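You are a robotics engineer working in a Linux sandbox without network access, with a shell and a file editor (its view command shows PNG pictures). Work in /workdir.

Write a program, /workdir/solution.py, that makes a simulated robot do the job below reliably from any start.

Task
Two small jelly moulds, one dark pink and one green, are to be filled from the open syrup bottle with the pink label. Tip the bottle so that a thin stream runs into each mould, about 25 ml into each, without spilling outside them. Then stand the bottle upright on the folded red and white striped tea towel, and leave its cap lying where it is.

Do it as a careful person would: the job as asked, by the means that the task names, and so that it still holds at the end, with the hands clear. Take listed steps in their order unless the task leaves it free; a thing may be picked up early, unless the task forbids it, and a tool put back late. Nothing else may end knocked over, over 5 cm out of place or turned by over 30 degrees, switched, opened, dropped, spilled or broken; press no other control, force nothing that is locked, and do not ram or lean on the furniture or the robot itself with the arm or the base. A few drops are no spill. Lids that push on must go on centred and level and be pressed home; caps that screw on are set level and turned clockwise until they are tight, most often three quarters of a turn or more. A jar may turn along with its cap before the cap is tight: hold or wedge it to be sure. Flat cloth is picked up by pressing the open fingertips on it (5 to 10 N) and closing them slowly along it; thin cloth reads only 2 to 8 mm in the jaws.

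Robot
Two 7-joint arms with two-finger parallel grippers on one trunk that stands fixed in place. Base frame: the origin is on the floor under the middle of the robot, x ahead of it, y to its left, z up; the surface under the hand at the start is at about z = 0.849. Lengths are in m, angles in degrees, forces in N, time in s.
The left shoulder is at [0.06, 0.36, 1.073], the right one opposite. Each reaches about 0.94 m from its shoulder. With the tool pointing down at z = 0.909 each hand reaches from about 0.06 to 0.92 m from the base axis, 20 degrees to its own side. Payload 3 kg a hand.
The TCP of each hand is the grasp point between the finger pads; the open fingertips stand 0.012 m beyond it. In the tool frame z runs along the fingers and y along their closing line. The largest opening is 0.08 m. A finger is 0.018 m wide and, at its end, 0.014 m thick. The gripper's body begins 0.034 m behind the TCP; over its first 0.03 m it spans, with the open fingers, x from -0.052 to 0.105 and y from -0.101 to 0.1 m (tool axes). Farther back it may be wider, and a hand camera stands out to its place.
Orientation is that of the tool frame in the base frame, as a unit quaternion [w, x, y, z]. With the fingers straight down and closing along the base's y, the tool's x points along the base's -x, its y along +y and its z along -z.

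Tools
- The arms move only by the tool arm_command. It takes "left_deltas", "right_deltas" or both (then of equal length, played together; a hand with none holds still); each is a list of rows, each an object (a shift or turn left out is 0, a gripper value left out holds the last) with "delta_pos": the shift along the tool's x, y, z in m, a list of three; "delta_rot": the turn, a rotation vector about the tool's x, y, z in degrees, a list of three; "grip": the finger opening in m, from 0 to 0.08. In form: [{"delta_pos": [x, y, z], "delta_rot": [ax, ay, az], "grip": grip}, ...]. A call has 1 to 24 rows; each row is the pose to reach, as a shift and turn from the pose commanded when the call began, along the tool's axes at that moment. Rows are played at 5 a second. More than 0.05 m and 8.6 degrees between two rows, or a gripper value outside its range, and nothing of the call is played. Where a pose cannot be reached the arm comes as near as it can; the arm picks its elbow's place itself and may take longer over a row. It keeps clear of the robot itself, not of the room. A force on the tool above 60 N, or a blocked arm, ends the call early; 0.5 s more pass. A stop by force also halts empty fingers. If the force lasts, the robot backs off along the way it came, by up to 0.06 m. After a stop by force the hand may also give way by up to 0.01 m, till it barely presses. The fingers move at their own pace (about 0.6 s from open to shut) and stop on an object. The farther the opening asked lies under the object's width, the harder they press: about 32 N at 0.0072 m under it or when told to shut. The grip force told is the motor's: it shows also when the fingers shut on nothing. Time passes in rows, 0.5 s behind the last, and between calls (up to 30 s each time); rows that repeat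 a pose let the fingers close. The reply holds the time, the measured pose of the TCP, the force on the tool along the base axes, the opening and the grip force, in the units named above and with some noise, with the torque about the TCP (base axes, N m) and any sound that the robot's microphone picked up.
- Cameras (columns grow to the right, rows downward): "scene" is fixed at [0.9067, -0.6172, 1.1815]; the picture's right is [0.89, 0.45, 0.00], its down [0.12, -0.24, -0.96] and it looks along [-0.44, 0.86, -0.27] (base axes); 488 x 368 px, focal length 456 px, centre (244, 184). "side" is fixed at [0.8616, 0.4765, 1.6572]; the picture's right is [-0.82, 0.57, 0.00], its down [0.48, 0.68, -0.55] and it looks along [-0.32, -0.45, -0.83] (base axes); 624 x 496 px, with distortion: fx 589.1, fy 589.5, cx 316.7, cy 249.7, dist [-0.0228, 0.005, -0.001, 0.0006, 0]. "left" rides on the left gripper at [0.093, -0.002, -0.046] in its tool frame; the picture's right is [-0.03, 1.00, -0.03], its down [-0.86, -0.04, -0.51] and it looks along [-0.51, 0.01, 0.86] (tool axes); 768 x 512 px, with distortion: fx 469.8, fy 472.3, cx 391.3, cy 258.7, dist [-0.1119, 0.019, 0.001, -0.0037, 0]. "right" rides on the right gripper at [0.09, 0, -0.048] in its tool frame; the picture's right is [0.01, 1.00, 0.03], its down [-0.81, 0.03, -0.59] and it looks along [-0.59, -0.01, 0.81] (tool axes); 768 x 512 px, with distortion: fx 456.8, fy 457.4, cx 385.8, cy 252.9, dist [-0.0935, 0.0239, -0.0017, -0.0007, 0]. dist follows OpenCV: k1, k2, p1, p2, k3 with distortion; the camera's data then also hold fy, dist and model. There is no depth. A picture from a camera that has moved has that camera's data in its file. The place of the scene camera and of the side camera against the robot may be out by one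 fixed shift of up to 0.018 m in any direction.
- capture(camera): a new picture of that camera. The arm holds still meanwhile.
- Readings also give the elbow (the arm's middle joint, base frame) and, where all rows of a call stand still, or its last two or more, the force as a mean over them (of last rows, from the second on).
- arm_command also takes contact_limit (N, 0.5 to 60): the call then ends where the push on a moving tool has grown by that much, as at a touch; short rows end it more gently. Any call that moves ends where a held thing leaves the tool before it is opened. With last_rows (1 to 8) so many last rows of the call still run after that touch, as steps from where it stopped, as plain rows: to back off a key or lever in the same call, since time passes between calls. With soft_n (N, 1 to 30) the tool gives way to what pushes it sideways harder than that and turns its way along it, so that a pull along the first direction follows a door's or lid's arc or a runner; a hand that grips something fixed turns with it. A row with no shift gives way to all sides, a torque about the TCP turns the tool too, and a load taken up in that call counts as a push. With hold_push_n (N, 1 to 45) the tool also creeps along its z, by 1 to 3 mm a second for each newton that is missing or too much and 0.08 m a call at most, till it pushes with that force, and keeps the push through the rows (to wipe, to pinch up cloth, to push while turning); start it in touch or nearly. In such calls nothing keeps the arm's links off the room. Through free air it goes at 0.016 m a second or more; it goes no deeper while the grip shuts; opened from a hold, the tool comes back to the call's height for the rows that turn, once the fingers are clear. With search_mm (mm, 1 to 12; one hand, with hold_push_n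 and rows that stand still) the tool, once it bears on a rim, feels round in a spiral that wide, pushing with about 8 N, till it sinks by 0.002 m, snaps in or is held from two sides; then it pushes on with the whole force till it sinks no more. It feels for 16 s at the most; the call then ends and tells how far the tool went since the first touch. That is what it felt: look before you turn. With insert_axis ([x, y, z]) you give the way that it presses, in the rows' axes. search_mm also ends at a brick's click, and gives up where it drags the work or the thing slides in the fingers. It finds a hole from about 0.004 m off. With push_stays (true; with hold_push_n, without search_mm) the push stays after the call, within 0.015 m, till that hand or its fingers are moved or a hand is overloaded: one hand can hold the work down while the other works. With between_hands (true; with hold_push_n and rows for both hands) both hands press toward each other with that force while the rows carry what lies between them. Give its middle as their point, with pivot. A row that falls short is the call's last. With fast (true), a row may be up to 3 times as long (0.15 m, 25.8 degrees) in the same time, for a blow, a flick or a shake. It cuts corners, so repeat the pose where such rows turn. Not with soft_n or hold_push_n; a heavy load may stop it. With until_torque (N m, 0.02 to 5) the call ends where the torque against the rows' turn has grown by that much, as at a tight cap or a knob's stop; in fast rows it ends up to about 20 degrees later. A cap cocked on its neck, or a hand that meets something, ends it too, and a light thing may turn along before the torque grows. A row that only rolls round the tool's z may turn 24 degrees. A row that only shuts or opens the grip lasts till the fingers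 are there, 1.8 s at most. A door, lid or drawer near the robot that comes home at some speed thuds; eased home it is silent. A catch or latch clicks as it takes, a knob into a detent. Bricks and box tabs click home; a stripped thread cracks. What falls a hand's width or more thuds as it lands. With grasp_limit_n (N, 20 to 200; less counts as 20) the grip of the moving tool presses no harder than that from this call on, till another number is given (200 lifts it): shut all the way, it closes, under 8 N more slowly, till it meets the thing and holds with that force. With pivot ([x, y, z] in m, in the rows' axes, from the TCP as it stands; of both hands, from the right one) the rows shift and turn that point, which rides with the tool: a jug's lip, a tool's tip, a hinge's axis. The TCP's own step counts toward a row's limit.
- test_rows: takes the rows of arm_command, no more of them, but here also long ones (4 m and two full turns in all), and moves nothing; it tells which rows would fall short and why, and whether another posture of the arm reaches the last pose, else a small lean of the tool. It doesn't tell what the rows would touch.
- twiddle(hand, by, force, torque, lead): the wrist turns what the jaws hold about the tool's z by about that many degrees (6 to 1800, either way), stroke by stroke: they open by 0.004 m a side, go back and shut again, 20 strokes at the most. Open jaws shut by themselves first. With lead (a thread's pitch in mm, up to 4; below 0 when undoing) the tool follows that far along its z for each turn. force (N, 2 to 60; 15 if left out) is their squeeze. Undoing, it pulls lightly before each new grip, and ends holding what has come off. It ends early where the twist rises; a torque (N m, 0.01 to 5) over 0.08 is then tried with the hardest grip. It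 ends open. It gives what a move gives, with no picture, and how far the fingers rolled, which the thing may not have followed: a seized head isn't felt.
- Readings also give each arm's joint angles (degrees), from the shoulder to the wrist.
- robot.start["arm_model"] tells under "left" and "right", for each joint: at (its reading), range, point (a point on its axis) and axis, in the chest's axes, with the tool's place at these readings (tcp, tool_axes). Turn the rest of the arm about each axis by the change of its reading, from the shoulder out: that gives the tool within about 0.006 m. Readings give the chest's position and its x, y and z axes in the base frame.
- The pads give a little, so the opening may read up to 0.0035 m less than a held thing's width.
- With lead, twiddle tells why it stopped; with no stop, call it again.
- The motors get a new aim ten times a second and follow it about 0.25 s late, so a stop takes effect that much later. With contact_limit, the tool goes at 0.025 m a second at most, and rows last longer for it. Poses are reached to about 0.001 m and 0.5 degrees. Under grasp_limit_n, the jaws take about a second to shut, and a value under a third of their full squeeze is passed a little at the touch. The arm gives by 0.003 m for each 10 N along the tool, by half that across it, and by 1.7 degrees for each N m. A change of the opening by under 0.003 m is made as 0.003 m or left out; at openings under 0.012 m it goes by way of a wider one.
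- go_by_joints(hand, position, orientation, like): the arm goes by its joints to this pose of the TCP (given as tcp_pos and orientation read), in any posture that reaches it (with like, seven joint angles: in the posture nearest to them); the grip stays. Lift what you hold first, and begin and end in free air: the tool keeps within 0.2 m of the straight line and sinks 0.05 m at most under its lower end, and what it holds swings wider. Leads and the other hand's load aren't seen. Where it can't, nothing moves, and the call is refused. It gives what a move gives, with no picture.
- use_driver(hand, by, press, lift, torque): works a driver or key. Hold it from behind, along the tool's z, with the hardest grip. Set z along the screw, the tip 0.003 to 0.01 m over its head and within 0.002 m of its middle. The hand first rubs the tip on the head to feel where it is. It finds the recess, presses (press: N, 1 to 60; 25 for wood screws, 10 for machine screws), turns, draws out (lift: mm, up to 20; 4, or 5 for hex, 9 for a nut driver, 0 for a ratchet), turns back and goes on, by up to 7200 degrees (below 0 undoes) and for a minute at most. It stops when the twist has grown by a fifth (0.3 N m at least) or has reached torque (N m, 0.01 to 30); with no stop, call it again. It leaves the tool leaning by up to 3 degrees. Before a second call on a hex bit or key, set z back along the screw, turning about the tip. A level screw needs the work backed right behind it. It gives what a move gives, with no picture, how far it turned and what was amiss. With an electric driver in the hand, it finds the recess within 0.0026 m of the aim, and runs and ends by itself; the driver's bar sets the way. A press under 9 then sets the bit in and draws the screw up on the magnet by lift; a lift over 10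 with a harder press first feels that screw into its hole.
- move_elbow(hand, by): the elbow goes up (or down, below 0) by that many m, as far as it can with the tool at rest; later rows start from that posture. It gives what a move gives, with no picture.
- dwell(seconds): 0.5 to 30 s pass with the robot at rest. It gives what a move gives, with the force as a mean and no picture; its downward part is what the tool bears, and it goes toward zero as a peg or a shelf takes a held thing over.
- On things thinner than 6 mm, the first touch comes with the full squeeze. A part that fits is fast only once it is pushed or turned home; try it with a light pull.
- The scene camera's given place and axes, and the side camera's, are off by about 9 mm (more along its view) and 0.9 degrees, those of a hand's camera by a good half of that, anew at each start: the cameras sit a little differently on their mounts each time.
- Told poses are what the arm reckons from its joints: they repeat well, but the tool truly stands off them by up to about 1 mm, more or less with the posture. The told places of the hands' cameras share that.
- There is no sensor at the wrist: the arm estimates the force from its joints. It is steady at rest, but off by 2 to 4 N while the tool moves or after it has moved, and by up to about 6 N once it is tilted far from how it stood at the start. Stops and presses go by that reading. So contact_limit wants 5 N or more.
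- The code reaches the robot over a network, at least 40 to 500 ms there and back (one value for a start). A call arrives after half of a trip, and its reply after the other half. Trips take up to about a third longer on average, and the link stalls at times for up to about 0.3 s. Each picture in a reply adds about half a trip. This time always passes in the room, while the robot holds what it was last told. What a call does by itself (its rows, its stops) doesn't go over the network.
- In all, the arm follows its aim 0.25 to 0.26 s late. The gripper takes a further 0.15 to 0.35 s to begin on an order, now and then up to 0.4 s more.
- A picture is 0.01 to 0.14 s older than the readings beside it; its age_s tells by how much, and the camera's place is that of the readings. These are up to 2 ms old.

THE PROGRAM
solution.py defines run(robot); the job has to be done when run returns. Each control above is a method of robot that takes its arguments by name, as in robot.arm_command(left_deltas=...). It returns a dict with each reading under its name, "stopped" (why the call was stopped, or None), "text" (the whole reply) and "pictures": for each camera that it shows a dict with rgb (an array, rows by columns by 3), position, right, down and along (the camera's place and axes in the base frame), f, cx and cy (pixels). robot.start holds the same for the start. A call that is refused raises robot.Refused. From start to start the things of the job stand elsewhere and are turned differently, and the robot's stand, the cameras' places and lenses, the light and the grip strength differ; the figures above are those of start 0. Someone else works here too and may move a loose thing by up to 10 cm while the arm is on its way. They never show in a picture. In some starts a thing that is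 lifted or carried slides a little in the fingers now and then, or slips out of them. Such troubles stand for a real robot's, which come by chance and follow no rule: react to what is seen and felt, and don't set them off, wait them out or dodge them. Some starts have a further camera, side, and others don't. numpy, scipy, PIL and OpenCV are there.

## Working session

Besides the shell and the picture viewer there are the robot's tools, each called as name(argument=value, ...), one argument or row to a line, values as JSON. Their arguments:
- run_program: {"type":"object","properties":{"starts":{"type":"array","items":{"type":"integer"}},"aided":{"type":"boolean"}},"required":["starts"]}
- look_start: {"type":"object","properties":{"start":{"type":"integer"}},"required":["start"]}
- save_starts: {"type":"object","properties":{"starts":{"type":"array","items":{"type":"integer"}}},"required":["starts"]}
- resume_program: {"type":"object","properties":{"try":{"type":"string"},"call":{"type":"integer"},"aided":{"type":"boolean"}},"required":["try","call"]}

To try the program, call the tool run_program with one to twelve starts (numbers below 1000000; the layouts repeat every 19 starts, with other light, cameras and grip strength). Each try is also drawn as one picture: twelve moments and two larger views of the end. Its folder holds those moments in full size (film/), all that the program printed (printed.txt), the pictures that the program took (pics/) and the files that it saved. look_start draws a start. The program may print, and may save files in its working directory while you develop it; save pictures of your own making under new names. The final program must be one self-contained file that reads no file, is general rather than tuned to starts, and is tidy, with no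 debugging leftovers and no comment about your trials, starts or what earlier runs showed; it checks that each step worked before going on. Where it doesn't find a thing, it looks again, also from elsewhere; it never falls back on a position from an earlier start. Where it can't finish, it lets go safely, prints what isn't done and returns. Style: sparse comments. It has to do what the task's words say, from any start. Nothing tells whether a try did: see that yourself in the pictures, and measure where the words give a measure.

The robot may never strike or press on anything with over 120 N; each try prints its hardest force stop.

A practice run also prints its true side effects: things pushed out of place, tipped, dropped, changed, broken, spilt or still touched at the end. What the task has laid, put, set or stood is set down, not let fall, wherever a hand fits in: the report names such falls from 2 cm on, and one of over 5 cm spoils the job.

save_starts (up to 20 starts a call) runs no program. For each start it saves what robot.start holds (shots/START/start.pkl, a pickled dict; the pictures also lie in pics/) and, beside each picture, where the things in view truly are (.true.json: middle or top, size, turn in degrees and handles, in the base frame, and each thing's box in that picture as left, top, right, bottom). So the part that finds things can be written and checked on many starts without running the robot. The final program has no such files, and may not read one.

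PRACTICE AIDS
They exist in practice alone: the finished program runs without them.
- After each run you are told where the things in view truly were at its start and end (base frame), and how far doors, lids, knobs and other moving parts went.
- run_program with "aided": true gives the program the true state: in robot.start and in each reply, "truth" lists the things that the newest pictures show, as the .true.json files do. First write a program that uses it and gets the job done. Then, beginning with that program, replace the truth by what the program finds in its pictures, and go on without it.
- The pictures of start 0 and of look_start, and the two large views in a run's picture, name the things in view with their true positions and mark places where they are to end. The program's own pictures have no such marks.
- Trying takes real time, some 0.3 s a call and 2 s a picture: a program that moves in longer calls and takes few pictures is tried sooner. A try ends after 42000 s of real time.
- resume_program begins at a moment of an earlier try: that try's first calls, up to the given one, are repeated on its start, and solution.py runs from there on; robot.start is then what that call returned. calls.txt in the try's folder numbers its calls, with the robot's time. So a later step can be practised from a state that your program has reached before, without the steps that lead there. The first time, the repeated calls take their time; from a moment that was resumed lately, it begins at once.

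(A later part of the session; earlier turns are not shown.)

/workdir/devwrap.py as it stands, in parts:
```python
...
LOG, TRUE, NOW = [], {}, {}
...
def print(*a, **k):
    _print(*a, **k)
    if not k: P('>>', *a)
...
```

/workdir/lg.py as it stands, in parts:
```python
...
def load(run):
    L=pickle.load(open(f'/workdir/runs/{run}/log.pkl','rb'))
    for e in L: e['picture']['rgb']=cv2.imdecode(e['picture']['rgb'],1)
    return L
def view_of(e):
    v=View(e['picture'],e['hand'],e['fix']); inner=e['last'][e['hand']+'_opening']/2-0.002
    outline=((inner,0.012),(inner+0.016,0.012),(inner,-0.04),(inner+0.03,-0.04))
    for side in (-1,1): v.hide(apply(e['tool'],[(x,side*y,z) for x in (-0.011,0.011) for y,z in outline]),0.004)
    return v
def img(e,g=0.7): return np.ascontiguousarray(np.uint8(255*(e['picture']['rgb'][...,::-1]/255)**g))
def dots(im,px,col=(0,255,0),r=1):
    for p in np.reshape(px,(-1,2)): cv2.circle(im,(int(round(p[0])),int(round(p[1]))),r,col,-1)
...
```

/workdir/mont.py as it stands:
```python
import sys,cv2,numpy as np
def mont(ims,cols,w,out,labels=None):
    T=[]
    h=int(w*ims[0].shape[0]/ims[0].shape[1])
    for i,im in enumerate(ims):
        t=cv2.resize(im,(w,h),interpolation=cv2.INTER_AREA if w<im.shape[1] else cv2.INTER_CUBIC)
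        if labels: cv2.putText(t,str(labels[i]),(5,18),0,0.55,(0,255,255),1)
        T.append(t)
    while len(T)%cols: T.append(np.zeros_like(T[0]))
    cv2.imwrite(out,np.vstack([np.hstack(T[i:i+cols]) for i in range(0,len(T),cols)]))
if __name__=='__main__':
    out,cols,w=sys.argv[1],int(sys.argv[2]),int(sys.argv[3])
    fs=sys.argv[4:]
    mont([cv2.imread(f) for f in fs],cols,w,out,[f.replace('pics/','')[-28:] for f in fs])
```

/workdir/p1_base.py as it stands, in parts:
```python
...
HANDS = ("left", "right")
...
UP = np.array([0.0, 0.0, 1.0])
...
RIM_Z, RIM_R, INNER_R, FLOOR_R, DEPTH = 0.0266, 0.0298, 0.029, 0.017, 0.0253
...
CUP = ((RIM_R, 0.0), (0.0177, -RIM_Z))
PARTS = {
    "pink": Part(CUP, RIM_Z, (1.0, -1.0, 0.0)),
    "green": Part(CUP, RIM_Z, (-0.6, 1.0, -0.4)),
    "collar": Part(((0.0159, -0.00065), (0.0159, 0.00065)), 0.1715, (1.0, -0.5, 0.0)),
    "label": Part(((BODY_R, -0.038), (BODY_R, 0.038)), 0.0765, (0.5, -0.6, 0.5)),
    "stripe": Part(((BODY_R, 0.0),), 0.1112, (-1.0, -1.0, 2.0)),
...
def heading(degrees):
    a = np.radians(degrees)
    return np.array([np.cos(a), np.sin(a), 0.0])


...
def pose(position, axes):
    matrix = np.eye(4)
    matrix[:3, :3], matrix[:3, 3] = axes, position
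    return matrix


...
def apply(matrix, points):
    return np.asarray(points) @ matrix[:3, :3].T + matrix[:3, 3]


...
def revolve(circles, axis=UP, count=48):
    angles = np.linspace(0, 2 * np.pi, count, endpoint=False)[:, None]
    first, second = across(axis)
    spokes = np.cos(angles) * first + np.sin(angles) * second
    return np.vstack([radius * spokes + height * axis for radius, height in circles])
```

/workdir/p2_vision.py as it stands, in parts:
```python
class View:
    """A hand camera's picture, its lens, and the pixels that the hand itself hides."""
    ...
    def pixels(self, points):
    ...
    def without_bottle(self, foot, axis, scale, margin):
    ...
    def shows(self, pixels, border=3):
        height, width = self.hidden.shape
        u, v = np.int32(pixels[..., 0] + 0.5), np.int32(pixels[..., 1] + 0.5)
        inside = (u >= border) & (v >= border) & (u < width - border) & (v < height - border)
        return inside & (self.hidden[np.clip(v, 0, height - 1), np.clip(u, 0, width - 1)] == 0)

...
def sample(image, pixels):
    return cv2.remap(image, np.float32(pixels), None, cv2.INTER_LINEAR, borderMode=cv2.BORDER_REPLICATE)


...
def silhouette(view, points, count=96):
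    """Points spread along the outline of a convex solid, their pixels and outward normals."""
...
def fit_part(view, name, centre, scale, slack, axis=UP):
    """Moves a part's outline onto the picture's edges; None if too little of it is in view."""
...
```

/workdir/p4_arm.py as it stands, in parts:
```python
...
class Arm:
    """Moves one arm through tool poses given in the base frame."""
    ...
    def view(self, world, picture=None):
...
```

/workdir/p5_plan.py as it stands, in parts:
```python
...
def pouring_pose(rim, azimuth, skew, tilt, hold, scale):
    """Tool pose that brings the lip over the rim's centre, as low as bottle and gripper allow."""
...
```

```bash
cd /workdir; cat > tr.py <<'EOF'
import sys,re
for run in sys.argv[1:]:
    print('==',run); buf=[]
    for l in open(f'/workdir/runs/{run}/trace.txt'):
        m=re.match(r'\s*([\d.]+)\s+\d+ #(\d+) tilt ([\d.]+) real [\d.]+ V ([-\d.]+)',l)
        if m:
            buf.append((f'#{m[2]}@{float(m[1]):.0f}s ' if not buf or int(m[2])%5==0 else '')+f'{float(m[3]):.1f}:{m[4]}'); continue
        if re.search('STEP|>>|SHORT|STOPPED|TRUE|END|NONE',l):
            if buf: print('   ',' '.join(buf)); buf=[]
            print(l.rstrip()[:150])
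EOF
python3 tr.py 013_start21 013_start31
```

```text
== 013_start21
   6.7    13 STEP call 4 pick left None 75 None
  25.4    37 STEP call 10 pick left None 75 None
  44.9    70 STEP call 20 pour left green 60 -46
    #8@53s 50.0:0.0 65.0:0.0 #10@58s 82.0:0.0 82.8:0.0 84.3:0.0 85.8:0.0 87.3:0.0 #15@66s 88.8:0.0 90.3:0.0 91.8:0.0 93.3:1.0
  77.5   375 >> Planning anew: the green mould isn't under the lip.
  84.7   451 STEP call 49 pour left green -120 46
  89.3   470 SHORT [ 507.9  287.1 1034.5] [array([-44.7, -77.5,   0.1]), array([ -0. ,   0.2, 119.5])] [-7.9, -21.5, 23.8, 166.4, -163.3, 55.5, -0.6]
  89.3   470 >> Planning anew: the left arm was held up.
  89.3   471 STEP call 50 pour left pink 45 46
    #21@96s 50.0:0.0 65.0:0.0 82.0:0.0 82.8:0.0 #25@105s 84.3:0.0 85.8:0.0 87.3:0.0 88.8:0.0 90.3:0.0 #30@114s 91.8:0.0 93.3:0.0 94.8:0.0 96.3:0.0 97.8:0.0 #35@122s 99.3:5.0 99.8:13.4 50.0:21.7 65.0:22.1 97.3:21.7 #40@139s 98.1:21.5 99.6:21.7 101.1:21.7 102.6:21.9 104.1:21.5 #45@147s 105.6:25.2 50.0:32.1
 156.8  1269 >> The pink mould holds about 32.1 ml.
 156.8  1269 STEP call 108 pour left green 60 -46
    #47@162s 50.0:16.1 65.0:16.4
 174.4  1454 >> Planning anew: the green mould isn't under the lip.
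 181.6  1512 STEP call 119 pour left green 30 -35
    #51@187s 50.0:39.7
 190.4  1547 >> The green mould holds about 39.7 ml.
 190.4  1547 STEP call 123 place left towel 60 [831.3 333.1 901. ]
 208.3  1617 STOPPED stopped in row 11 (left hand): the force on the tool changed [-1.0, 0.9, 2.1] [-1.2, -1.1, -0.5]
 225.4  1663 >> Done: both moulds are filled and the bottle stands on the towel.
 225.4  1663 END
== 013_start31
   6.2    13 STEP call 4 pick right None -75 None
  21.3    34 STEP call 10 pick right None -75 None
  38.4    64 STEP call 20 pour right green -135 46
    #8@47s 50.0:0.0 65.0:0.0 #10@50s 82.0:0.0 82.8:0.0 83.8:0.0 84.8:0.0 85.8:0.0 #15@55s 86.8:0.0 87.8:0.0 88.9:0.0 89.9:0.0 90.9:0.0 #20@60s 91.9:0.0 92.9:0.0 93.9:0.0 94.9:0.0 95.9:3.9 #25@65s 96.3:8.7 96.4:12.8 96.3:16.2 96.2:19.6 50.0:25.9
  75.1   460 >> The green mould holds about 25.9 ml.
  75.1   460 STEP call 68 pour right pink -120 46
    #30@81s 50.0:0.0 65.0:0.0 93.7:0.0 94.5:0.0 95.5:0.0 #35@88s 96.4:0.0 97.4:0.0 98.4:2.9 98.8:6.9 99.1:10.5 #40@92s 99.2:13.1 99.3:16.2 99.3:18.9 99.3:20.7 50.0:22.9
 103.2   799 >> The pink mould holds about 22.9 ml.
 103.2   799 STEP call 102 place right towel -90 [ 726.6 -475.9  870.6]
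 116.8   859 STOPPED stopped in row 11 (right hand): the force on the tool change [0.0, 1.1, 0.6] [-2.1, 1.3, 4.1]
 116.8   867 TRUE MOVE towel [-8.  0.  0.]
 130.5   895 >> Done: both moulds are filled and the bottle stands on the towel.
 130.5   895 END
```

```bash
cd /workdir && python3 lg.py 4 400 013_start21:18-21,34-38,44-52
```

```text
(no output)
```

View /workdir/v/a.png

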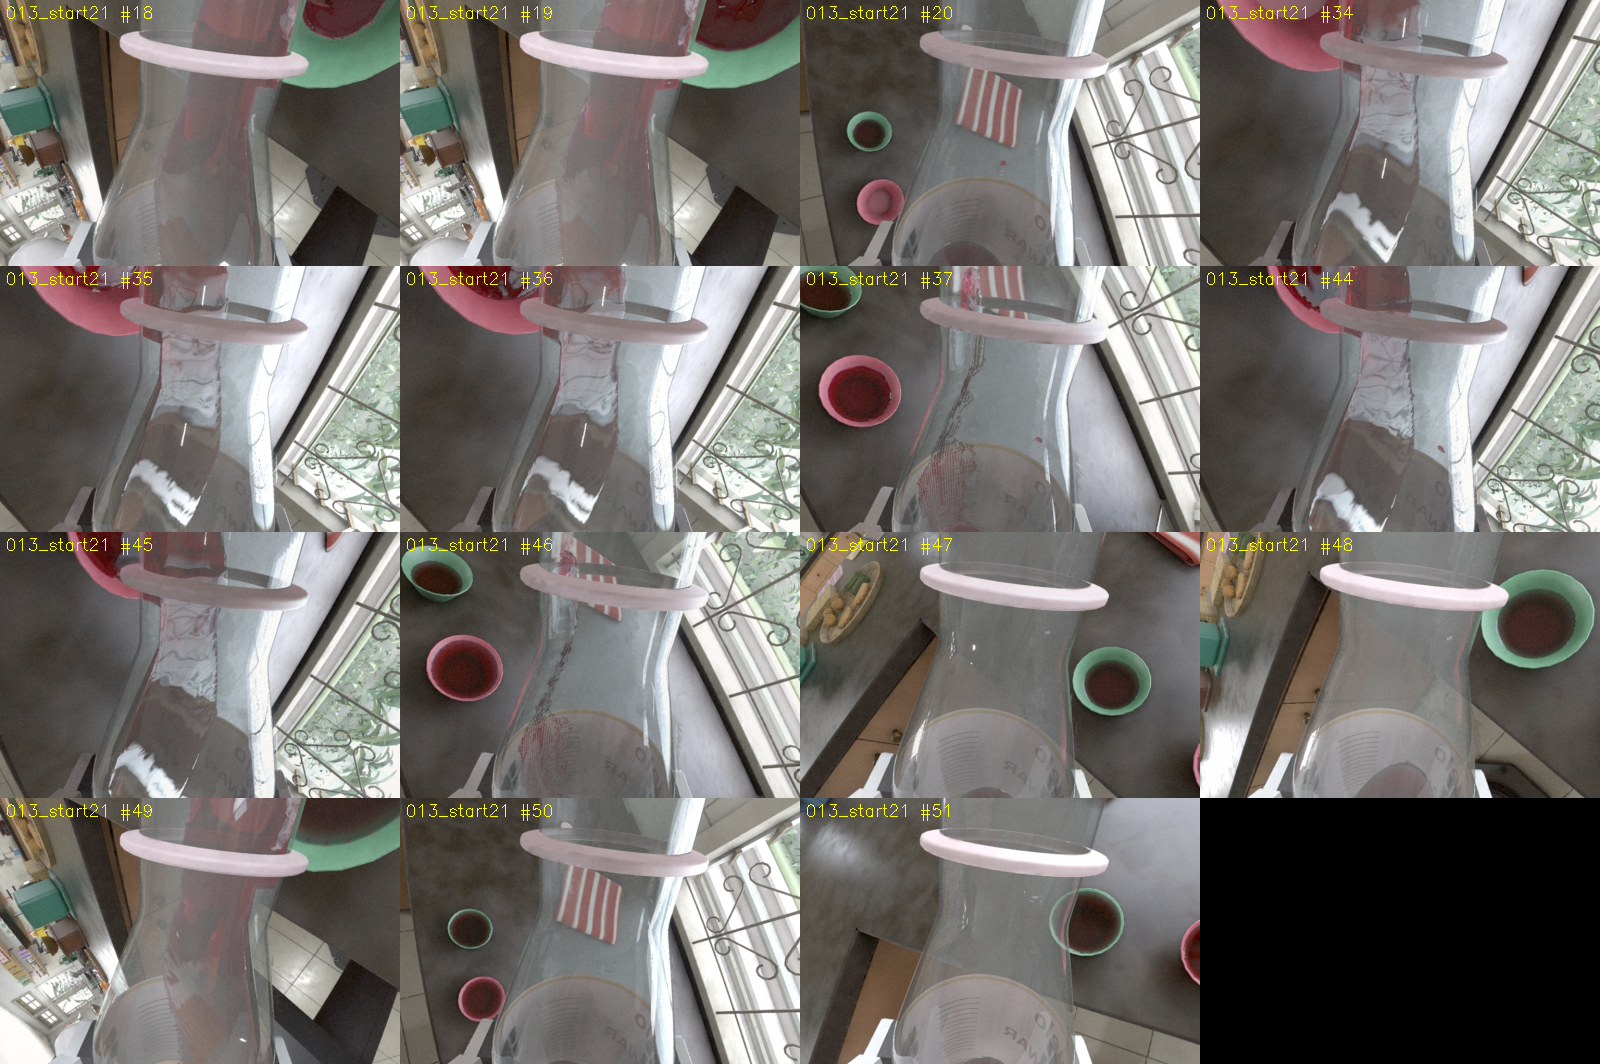

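```bash
cd /workdir && for r in 013_start21 013_start31; do grep tilt runs/$r/trace.txt | awk '{printf "%s/%s:%s(%.1f,%d) ", $5,$7,$9,$1-c,$2-p; p=$2; c=$1}'; echo; echo; done; grep held runs/013_start21/trace.txt | cut -c1-70; ls runs/013_start21/film; python3 - <<'EOF'
from lg import *
L=load('013_start21')
mont([img(L[i])[:300,60:620] for i in (30,31,32,33,34,35,39,40,41,42,43,44)]+[img(L[i])[:300,208:] for i in (14,15,16,17)],4,400,'v/a.png',[str(i) for i in (30,31,32,33,34,35,39,40,41,42,43,44,14,15,16,17)])
EOF
```

```text
50.00/50.04:0.0(52.6,88) 65.00/64.73:0.0(2.7,7) 82.00/81.95:0.0(2.6,6) 82.80/82.94:0.0(1.6,5) 84.30/84.18:0.0(1.7,4) 85.80/85.82:0.0(1.7,18) 87.30/87.29:0.0(1.6,20) 88.80/88.77:0.0(1.7,19) 90.30/90.38:0.0(1.6,18) 91.80/91.96:0.0(1.7,21) 93.30/93.54:1.0(1.6,23) 50.00/53.82:0.0(24.8,268) 65.00/64.60:0.0(2.9,9) 82.00/81.73:0.0(3.2,11) 82.80/82.69:0.0(1.7,6) 84.30/83.99:0.0(1.6,6) 85.80/85.52:0.0(1.7,6) 87.30/87.02:0.0(1.7,7) 88.80/88.54:0.0(1.7,6) 90.30/89.78:0.0(1.6,15) 91.80/91.81:0.0(1.7,21) 93.30/93.27:0.0(1.8,22) 94.80/94.35:0.0(1.6,23) 96.30/96.25:0.0(1.8,25) 97.80/97.77:0.0(1.7,26) 99.30/99.33:5.0(1.7,39) 99.82/99.62:13.4(1.6,40) 50.00/49.85:21.7(6.4,125) 65.00/69.59:22.1(2.9,32) 97.32/96.91:21.7(3.9,51) 98.12/97.93:21.5(1.7,21) 99.62/99.31:21.7(1.7,21) 101.12/100.86:21.7(1.7,33) 102.62/102.30:21.9(1.6,23) 104.12/103.83:21.5(1.8,23) 105.62/105.45:25.2(1.6,47) 50.00/45.63:32.1(5.6,101) 50.00/46.77:16.1(9.6,72) 65.00/65.02:16.4(3.3,11) 50.00/49.94:39.7(21.4,219) 

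50.00/49.84:0.0(46.6,81) 65.00/64.69:0.0(1.5,4) 82.00/81.87:0.0(1.8,6) 82.80/82.59:0.0(1.0,3) 83.80/83.43:0.0(1.0,4) 84.80/84.67:0.0(1.0,3) 85.80/85.72:0.0(1.0,3) 86.80/86.77:0.0(1.0,14) 87.80/87.79:0.0(1.1,12) 88.90/88.77:0.0(1.0,15) 89.90/89.86:0.0(1.0,15) 90.90/90.73:0.0(1.0,14) 91.90/91.93:0.0(1.0,16) 92.90/92.63:0.0(1.0,15) 93.90/93.79:0.0(1.0,17) 94.90/94.81:0.0(1.0,20) 95.90/95.93:3.9(1.0,20) 96.26/95.93:8.7(1.0,21) 96.39/96.33:12.8(1.0,20) 96.34/96.33:16.2(0.9,19) 96.23/96.33:19.6(1.0,19) 50.00/49.78:25.9(4.6,86) 50.00/49.67:0.0(8.2,63) 65.00/64.73:0.0(1.5,4) 93.73/93.59:0.0(2.5,15) 94.53/94.51:0.0(1.0,15) 95.53/95.51:0.0(0.9,14) 96.43/96.51:0.0(1.0,14) 97.43/97.40:0.0(1.0,17) 98.43/98.40:2.9(1.0,17) 98.84/98.86:6.9(1.0,20) 99.06/98.86:10.5(0.9,19) 99.20/98.86:13.1(1.0,18) 99.33/99.35:16.2(1.0,19) 99.35/99.35:18.9(1.0,17) 99.32/99.35:20.7(1.0,19) 50.00/50.06:22.9(5.0,70) 

  44.9    70 #7 held [ 0.1 -0.4 -0.5] [-0.1 -0.4] 0.0551
  52.6    88 #8 held [ 0.2  0.2 -0.5] [-0.1 -0.2] 0.0551
  55.3    95 #9 held [ 0.2  0.2 -0. ] [-0.1 -0.1] 0.0551
  80.5   436 #20 held [ 0.3  0.2 -1.1] [-0.3  0.7] 0.0551
  89.3   470 >> Planning anew: the left arm was held up.
  95.9   497 #21 held [-2.2  1.2 -0.2] [-1.1  4.4] 0.0551
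  98.8   506 #22 held [-3.  -0.3  1.4] [-1.9  5.6] 0.0551
 130.3   884 #37 held [-3.   0.3 -0.1] [-0.2  5.2] 0.0551
 133.2   916 #38 held [-3.7  0.3  5.9] [ 0.5 12.6] 0.0551
 152.8  1236 #46 held [-4.5  0.9  2.2] [-0.8  4.8] 0.0551
 162.4  1308 #47 held [-0.6  0.2  0.3] [-0.3 -0.5] 0.0551
 165.7  1319 #48 held [-0.2  0.1 -0.3] [-0.2 -0.4] 0.0551
 177.3  1499 #50 held [-0.  -0.3 -1.7] [-0.1  0.3] 0.0551
 187.1  1538 #51 held [-0.5  0.3 -0.8] [-0.2 -0.4] 0.0551
 197.5  1575 #52 held [-4.2  1.   1.3] [-0.9  5.3] 0.0551
 201.6  1591 #53 held [-2.7 -0.6 -1.4] [0.5 7.6] 0.0551
00_0s.png
01_20s.png
02_33s.png
03_50s.png
04_67s.png
05_89s.png
06_102s.png
07_121s.png
08_146s.png
09_177s.png
10_197s.png
11_226s.png
```

View /workdir/v/a.png

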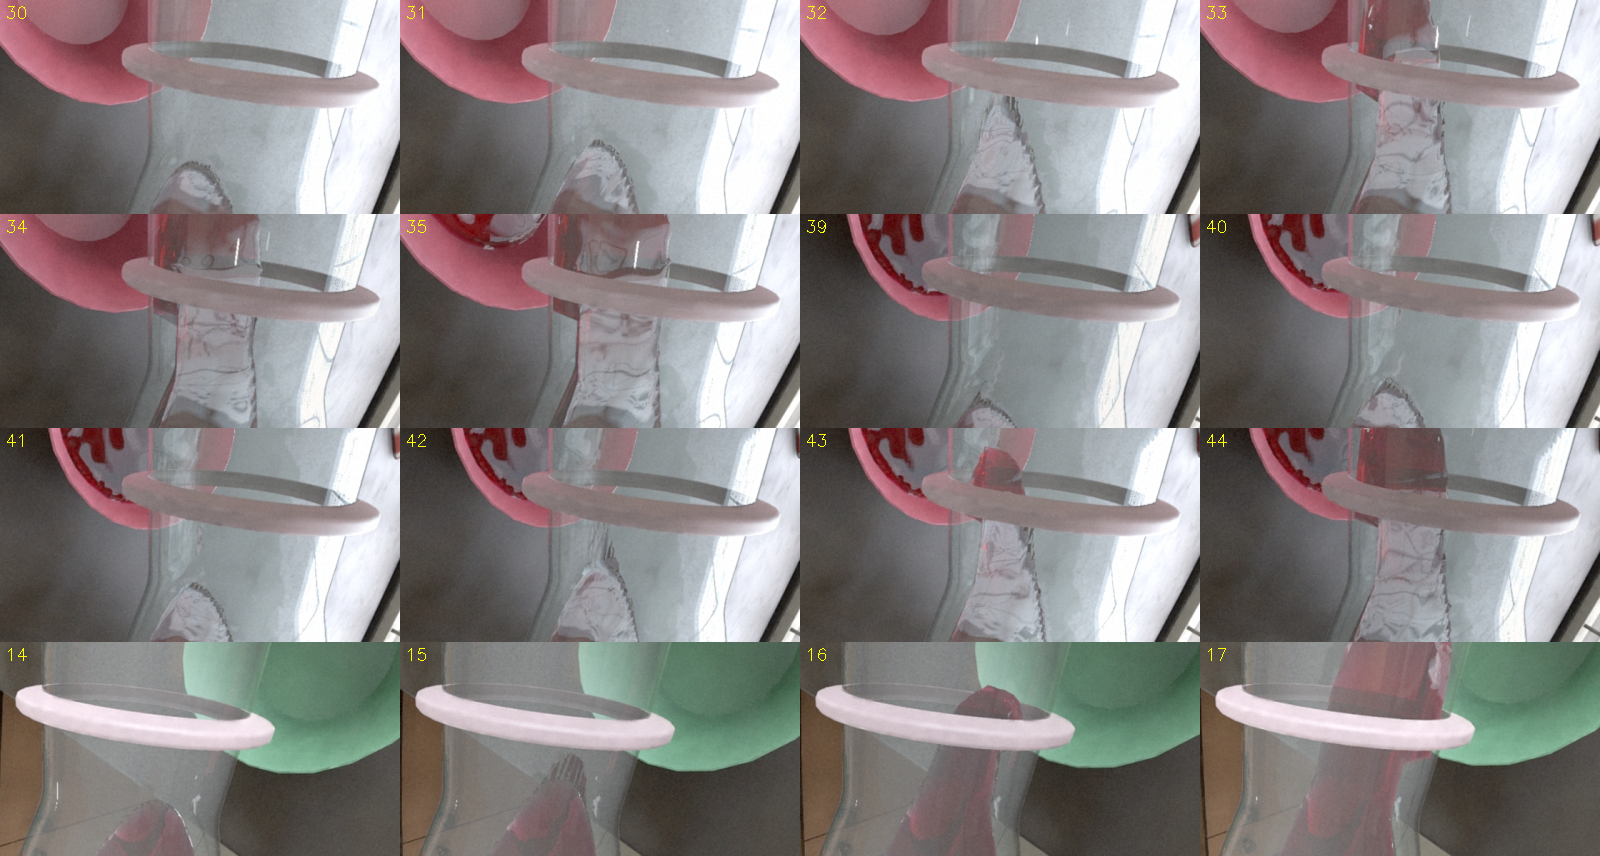

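```bash
cd /workdir && cat > t22.py <<'EOF'
from lg import *
L=load('013_start21'); ims=[]
for i in (17,18,19,49):
    e=L[i]; v=view_of(e); b=e['tool']@e['hold']; v=v.without_bottle(b[:3,3],b[:3,0],e['scale'],.001); n=e['step'][2]
    rim=e['places'][n]+UP*RIM_Z*e['scale']; f=fit_part(v,n,rim,e['scale'],.004)
    print(i,None if f is None else ((f.centre-rim)*1000,f.quality,f.share))
    if i in (19,49):
        im=img(e); im[v.hidden>0]//=2; dots(im,silhouette(v,rim+e['scale']*revolve(CUP))[1],(0,0,255),2)
        if f: dots(im,silhouette(v,f.centre+e['scale']*revolve(CUP))[1],(255,0,0),2)
        ims.append(im)
h0=L[8]['hold']
for i in (8,21,22,37,38,46,52,53):
    e=L[i]; v=view_of(e); b=e['tool']@h0; s=e['scale']; im=img(e); out=[]
    for part in ('collar','stripe'):
        c=apply(b,[PARTS[part].height*s,0,0]); f=fit_part(v,part,c,s,.002,b[:3,0]); out+=[(f.centre-c)@b[:3,:3]*1000,round(f.quality,2),round(f.share,2)]
        dots(im,silhouette(v,c+s*revolve(PARTS[part].circles,b[:3,0]))[1],(0,0,255)); dots(im,silhouette(v,f.centre+s*revolve(PARTS[part].circles,b[:3,0]))[1],(0,255,0))
    print(i,*out)
    if i in (22,38): ims.append(im)
mont(ims,2,700,'v/a.png',list('abcd'))
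EOF
python3 t22.py
```

```text
17 (array([-0.5, -0.1,  0.3]), np.float64(1.0), np.float64(0.125))
18 (array([-0.7, -0.2, -0. ]), np.float64(1.0), np.float64(0.11458333333333333))
19 None
49 None
8 [ 0.1  0.  -0.8] 0.6 1.0 [ 0.2  0.2 -0.1] 0.93 0.3
21 [-0.1  0.2 -0.8] 0.56 1.0 [ 0.1  0.3 -0.2] 0.97 0.3
22 [-0.3  0.  -1. ] 0.32 1.0 [-0.3  0.  -0. ] 1.0 0.29
37 [-0.7 -0.7 -0.7] 0.41 1.0 [-0.5 -0.3 -0.4] 0.82 0.29
38 [-0.3 -0.3 -1.5] 0.35 1.0 [-0.1 -0.3 -0.6] 0.93 0.29
46 [-0.9 -0.2 -0.8] 0.38 1.0 [-0.6 -0.  -0.5] 0.93 0.29
52 [-0.4  0.3 -2.7] 0.49 1.0 [-0.5 -0.  -0.8] 0.88 0.27
53 [-0.2 -0.3 -0.8] 0.62 1.0 [-0.1 -0.3 -0.4] 1.0 0.29
```

View /workdir/v/a.png

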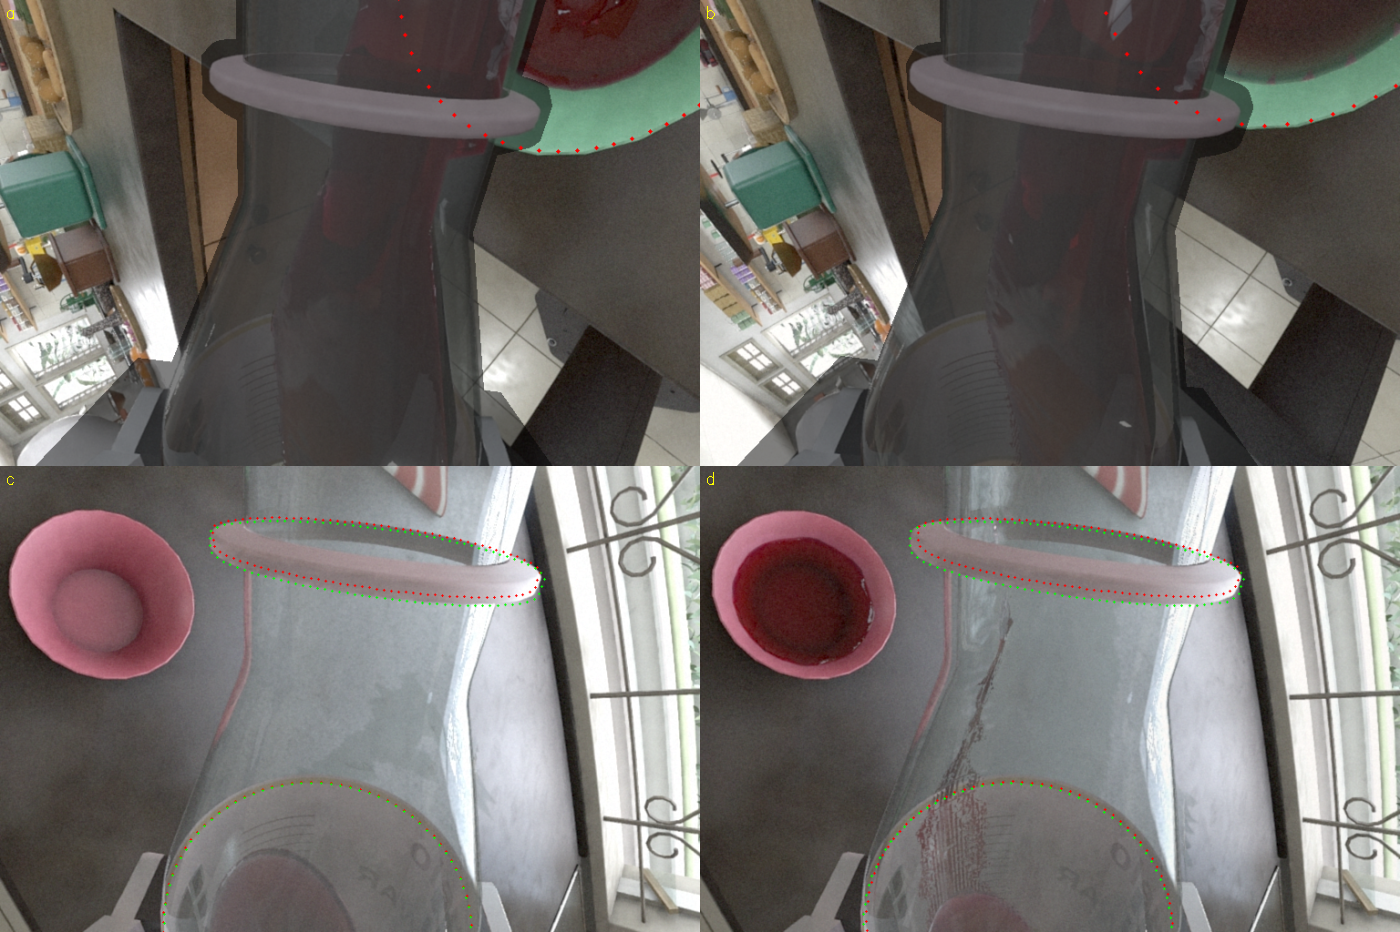

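```bash
cd /workdir && cat > t23.py <<'EOF'
import lg
from lg import *
import glob,os
old=lg.find_edges
def fe(view, spots, normals, colour, reach):
    if not isinstance(colour,str): return old(view,spots,normals,colour,reach)
    offsets = np.arange(-reach - 3, reach + 3.01, 0.5)
    lines = spots[:, None] + normals[:, None] * offsets[:, None]
    along = normals[:, None, ::-1] * [1, -1]
    rgb = np.mean([sample(view.rgb, lines + k * along) for k in (-1.5, 0, 1.5)], axis=0)
    g=gaussian_filter1d(rgb,2.6,axis=1,order=1)
    if colour=='abs': drop=np.linalg.norm(g,axis=2)/1.7
    if colour=='mix': drop=np.minimum(np.abs(g[...,1]),6)*.3-(g[...,0]-g[...,1])*2
    if colour=='log': drop=-gaussian_filter1d(np.log((rgb[...,0]+20)/(rgb[...,1]+20))*200,2.6,axis=1,order=1)
    best = (drop[:, 6:-6] * np.exp(-0.3 * (offsets[6:-6] / reach) ** 2)).argmax(1) + 6
    before, peak, after = (drop[np.arange(len(best)), best + k] for k in (-1, 0, 1))
    fine = np.clip(0.5 * (after - before) / np.maximum(2 * peak - before - after, 1e-6), -0.5, 0.5)
    return offsets[best] + 0.5 * fine, 6 * peak
lg.find_edges=fe
def held(pat='runs/01[023]*'):
    for run in sorted(glob.glob(pat)):
        if not os.path.exists(run+'/log.pkl'): continue
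        h=None
        for i,e in enumerate(load(run[5:])):
            if e['hold'] is None: h=None; continue
            if h is None: h=e['hold']
            if '26' in run[-2:] and i>9: continue
            if (e['tool']@h)[2,0]>0.3: yield run[5:],i,e,h
if __name__=='__main__':
    cols=[(1,-.5,0),(2,-2,0),(2,-1.7,0),'abs','mix','log']; R={c:[] for c in cols}; S=[]
    for run,i,e,h in held():
        v=view_of(e); b=e['tool']@h; s=e['scale']
        c=apply(b,[PARTS['stripe'].height*s,0,0]); st=fit_part(v,'stripe',c,s,.004,b[:3,0]); S.append([*(st.centre-c)@b[:3,:3]*1000,st.quality*100])
        c=apply(b,[PARTS['collar'].height*s,0,0])
        for col in cols:
            PARTS['collar']=PARTS['collar']._replace(colour=col); f=fit_part(v,'collar',c,s,.003,b[:3,0])
            R[col].append([*((f.centre-c)@b[:3,:3]*1000-S[-1][:3]),f.quality*100] if f else [9,9,9,0])
    print(len(S),'stripe',*np.percentile(S,(0,3,50,97,100),axis=0).T)
    for col in cols: print(col,*np.percentile(R[col],(0,3,50,97,100),axis=0).T)
EOF
python3 t23.py; cat > t24.py <<'EOF'
from lg import *
import types
for fwd in (0,.005):
  out=[]
  for s in range(0,40):
    d=pickle.load(open(f'shots/{s}/start.pkl','rb'))
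    for h in HANDS:
        a=Arm(types.SimpleNamespace(start=d),h); hold=pose([-a.grip_z,0,0],np.eye(3)); v=View(d['pictures'][h],h,np.zeros(6)); row=[]
        for skew in (-46,-40,-35,-30,30,35,40,46):
            T=pouring_pose(np.zeros(3)+fwd*heading(skew),0,skew,101,hold,1); C=T@a.camera; v.position,v.axes=C[:3,3],C[:3,:3].T; b=T@hold
            w=v.without_bottle(b[:3,3],b[:3,0],1,.001)
            p=revolve([(.0298,0),(.0245,-.010)],count=360).reshape(2,360,3)
            row.append(w.shows(w.pixels(p)).all(0).sum())
        out.append(row)
  print(fwd); print(np.percentile(out,(0,10,50,90),axis=0))
EOF
python3 t24.py
```

```text
189 stripe [-4.3 -3.2 -0.5  0.6  2.9] [-4.5 -3.8 -0.1  1.9  5.6] [-2.4 -1.5  0.4  1.9  2.7] [  0.    6.9 100.  100.  100. ]
(1, -0.5, 0) [-3.7 -0.8  0.2  3.   5.3] [-5.5 -1.9  0.   3.1  5.6] [-4.8 -2.9 -0.5  1.7  3.1] [  0.    2.1  77.1 100.  100. ]
(2, -2, 0) [-3.5 -1.2  0.1  3.3  4.7] [-6.3 -2.4 -0.   3.3  4.4] [-8.6 -3.4 -0.4  2.3  3.3] [  1.    2.1  80.2 100.  100. ]
(2, -1.7, 0) [-3.6 -0.7  0.2  3.2  5.9] [-6.3 -2.   0.   2.3  4.6] [-3.7 -2.8 -0.4  2.2  3.6] [  0.    1.7  87.5 100.  100. ]
abs [-4.1 -1.6  0.1  2.8  4.7] [-5.8 -2.1  0.   3.7  6.8] [-5.3 -1.9 -0.3  6.5 11.1] [  8.3  13.5  86.5 100.  100. ]
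mix [-3.2 -1.5 -0.1  3.3  4.5] [-6.1 -1.4  0.   3.3  6.1] [-4.2 -2.7 -0.1  2.7  5.5] [  5.2   9.   79.2  97.2 100. ]
log [-3.6 -1.4  0.2  3.2  4.8] [-7.2 -1.8  0.   3.9  6.2] [-7.6 -4.  -0.6  2.7  5.8] [ 4.2  7.3 70.8 92.8 97.9]
0
[[ 34.   36.   37.   36.   33.   40.   46.   46. ]
 [ 44.9  44.   45.   43.   46.9  50.9  54.9  55. ]
 [ 69.5  65.5  60.5  57.   60.5  67.   69.   72.5]
 [ 87.   84.1  80.1  73.1  78.1  85.   92.  103. ]]
0.005
[[ 34.   35.   38.   40.   46.   51.   50.   48. ]
 [ 48.9  49.   49.9  48.   54.   60.9  59.9  58.9]
 [ 74.5  72.   69.   64.   69.   74.   77.5  76. ]
 [ 95.   90.   86.1  80.   89.   92.3 100.2 108.2]]
```

```bash
cd /workdir && python3 - <<'EOF'
from t23 import *
cols=[(1,-.5,0),(2,-1.7,0),(3,-2.6,0),'abs']; R={c:[] for c in cols}; ims=[];lab=[]
for run,i,e,h in held():
    v=view_of(e); b=e['tool']@h; s=e['scale']
    c=apply(b,[PARTS['stripe'].height*s,0,0]); st=fit_part(v,'stripe',c,s,.004,b[:3,0]); d=(st.centre-c)@b[:3,:3]*1000
    if st.quality<.75:
        print(run,i,d,round(st.quality,2)); 
        if len(ims)<12 and (not lab or lab[-1].split()[0]!=run or i%4==0): ims.append(img(e)); lab.append(f'{run} {i}')
        continue
    c=apply(b,[PARTS['collar'].height*s,0,0])
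    for col in cols:
        PARTS['collar']=PARTS['collar']._replace(colour=col); f=fit_part(v,'collar',c,s,.003,b[:3,0])
        R[col].append([*((f.centre-c)@b[:3,:3]*1000-d),f.quality*100] if f else [9,9,9,0])
for col in cols: print(col,*np.percentile(R[col],(0,3,50,97,100),axis=0).T)
mont(ims,4,384,'v/a.png',lab)
EOF
```

```text
010_start2 40 [1.7 4.6 0.2] 0.14
010_start2 41 [-3.4 -1.4 -1.4] 0.09
010_start2 42 [-2.9  0.9 -0.5] 0.29
010_start2 43 [-2.9  0.9 -0.5] 0.38
010_start2 44 [-1.9 -3.4  1. ] 0.44
010_start2 45 [-2.7 -4.3 -1.9] 0.42
010_start2 46 [-3.3 -4.  -1.5] 0.4
010_start2 47 [-2.8 -3.8 -1.5] 0.46
010_start2 48 [-3.2 -4.5 -1.2] 0.4
010_start2 49 [-2.5 -3.8 -1.4] 0.4
010_start2 50 [-3.  -4.2 -1.2] 0.4
010_start2 51 [-2.7 -3.9 -2. ] 0.46
010_start2 52 [-3.7 -2.  -2.4] 0.39
010_start2 53 [-0.9  5.6 -1.5] 0.12
010_start2 56 [ 0.4  4.8 -0.4] 0.11
010_start2 59 [2.9 4.  2.4] 0.19
010_start2 60 [0.1 5.  0.7] 0.0
010_start7 11 [-3.9  0.9  0.8] 0.73
010_start7 12 [-0.4  0.2 -1.6] 0.0
010_start7 13 [ 1.2 -1.6  0.9] 0.03
010_start7 14 [ 0.6 -1.  -0.2] 0.07
010_start7 15 [-0.4  2.6 -0.5] 0.07
010_start7 16 [ 1.5 -1.8  0.7] 0.07
010_start7 17 [ 0.5 -1.2  0.5] 0.07
010_start7 18 [-0.3 -0.3  0.3] 0.14
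010_start7 19 [-0.8  0.7 -0.4] 0.04
010_start7 20 [-0.5 -0.2 -0.7] 0.04
(1, -0.5, 0) [-1.7 -0.5  0.2  1.1  3. ] [-0.6 -0.4  0.   1.1  3.5] [-4.8 -2.9 -0.5  0.5  1.1] [  7.3  37.1  87.5 100.  100. ]
(2, -1.7, 0) [-1.4 -0.5  0.1  1.   5.9] [-0.7 -0.4 -0.   0.9  3.5] [-3.7 -2.9 -0.5  0.5  1.1] [  5.2  50.5  92.2 100.  100. ]
(3, -2.6, 0) [-0.6 -0.5  0.1  1.1  5.9] [-0.5 -0.4  0.   0.8  3.4] [-3.7 -2.6 -0.5  0.5  1.1] [  1.   50.7  93.8 100.  100. ]
abs [-3.  -1.5  0.1  1.4  3.7] [-1.5 -0.4  0.   1.5  2.1] [-5.  -1.3 -0.3  6.9 11.1] [ 19.8  35.4  90.6 100.  100. ]
```

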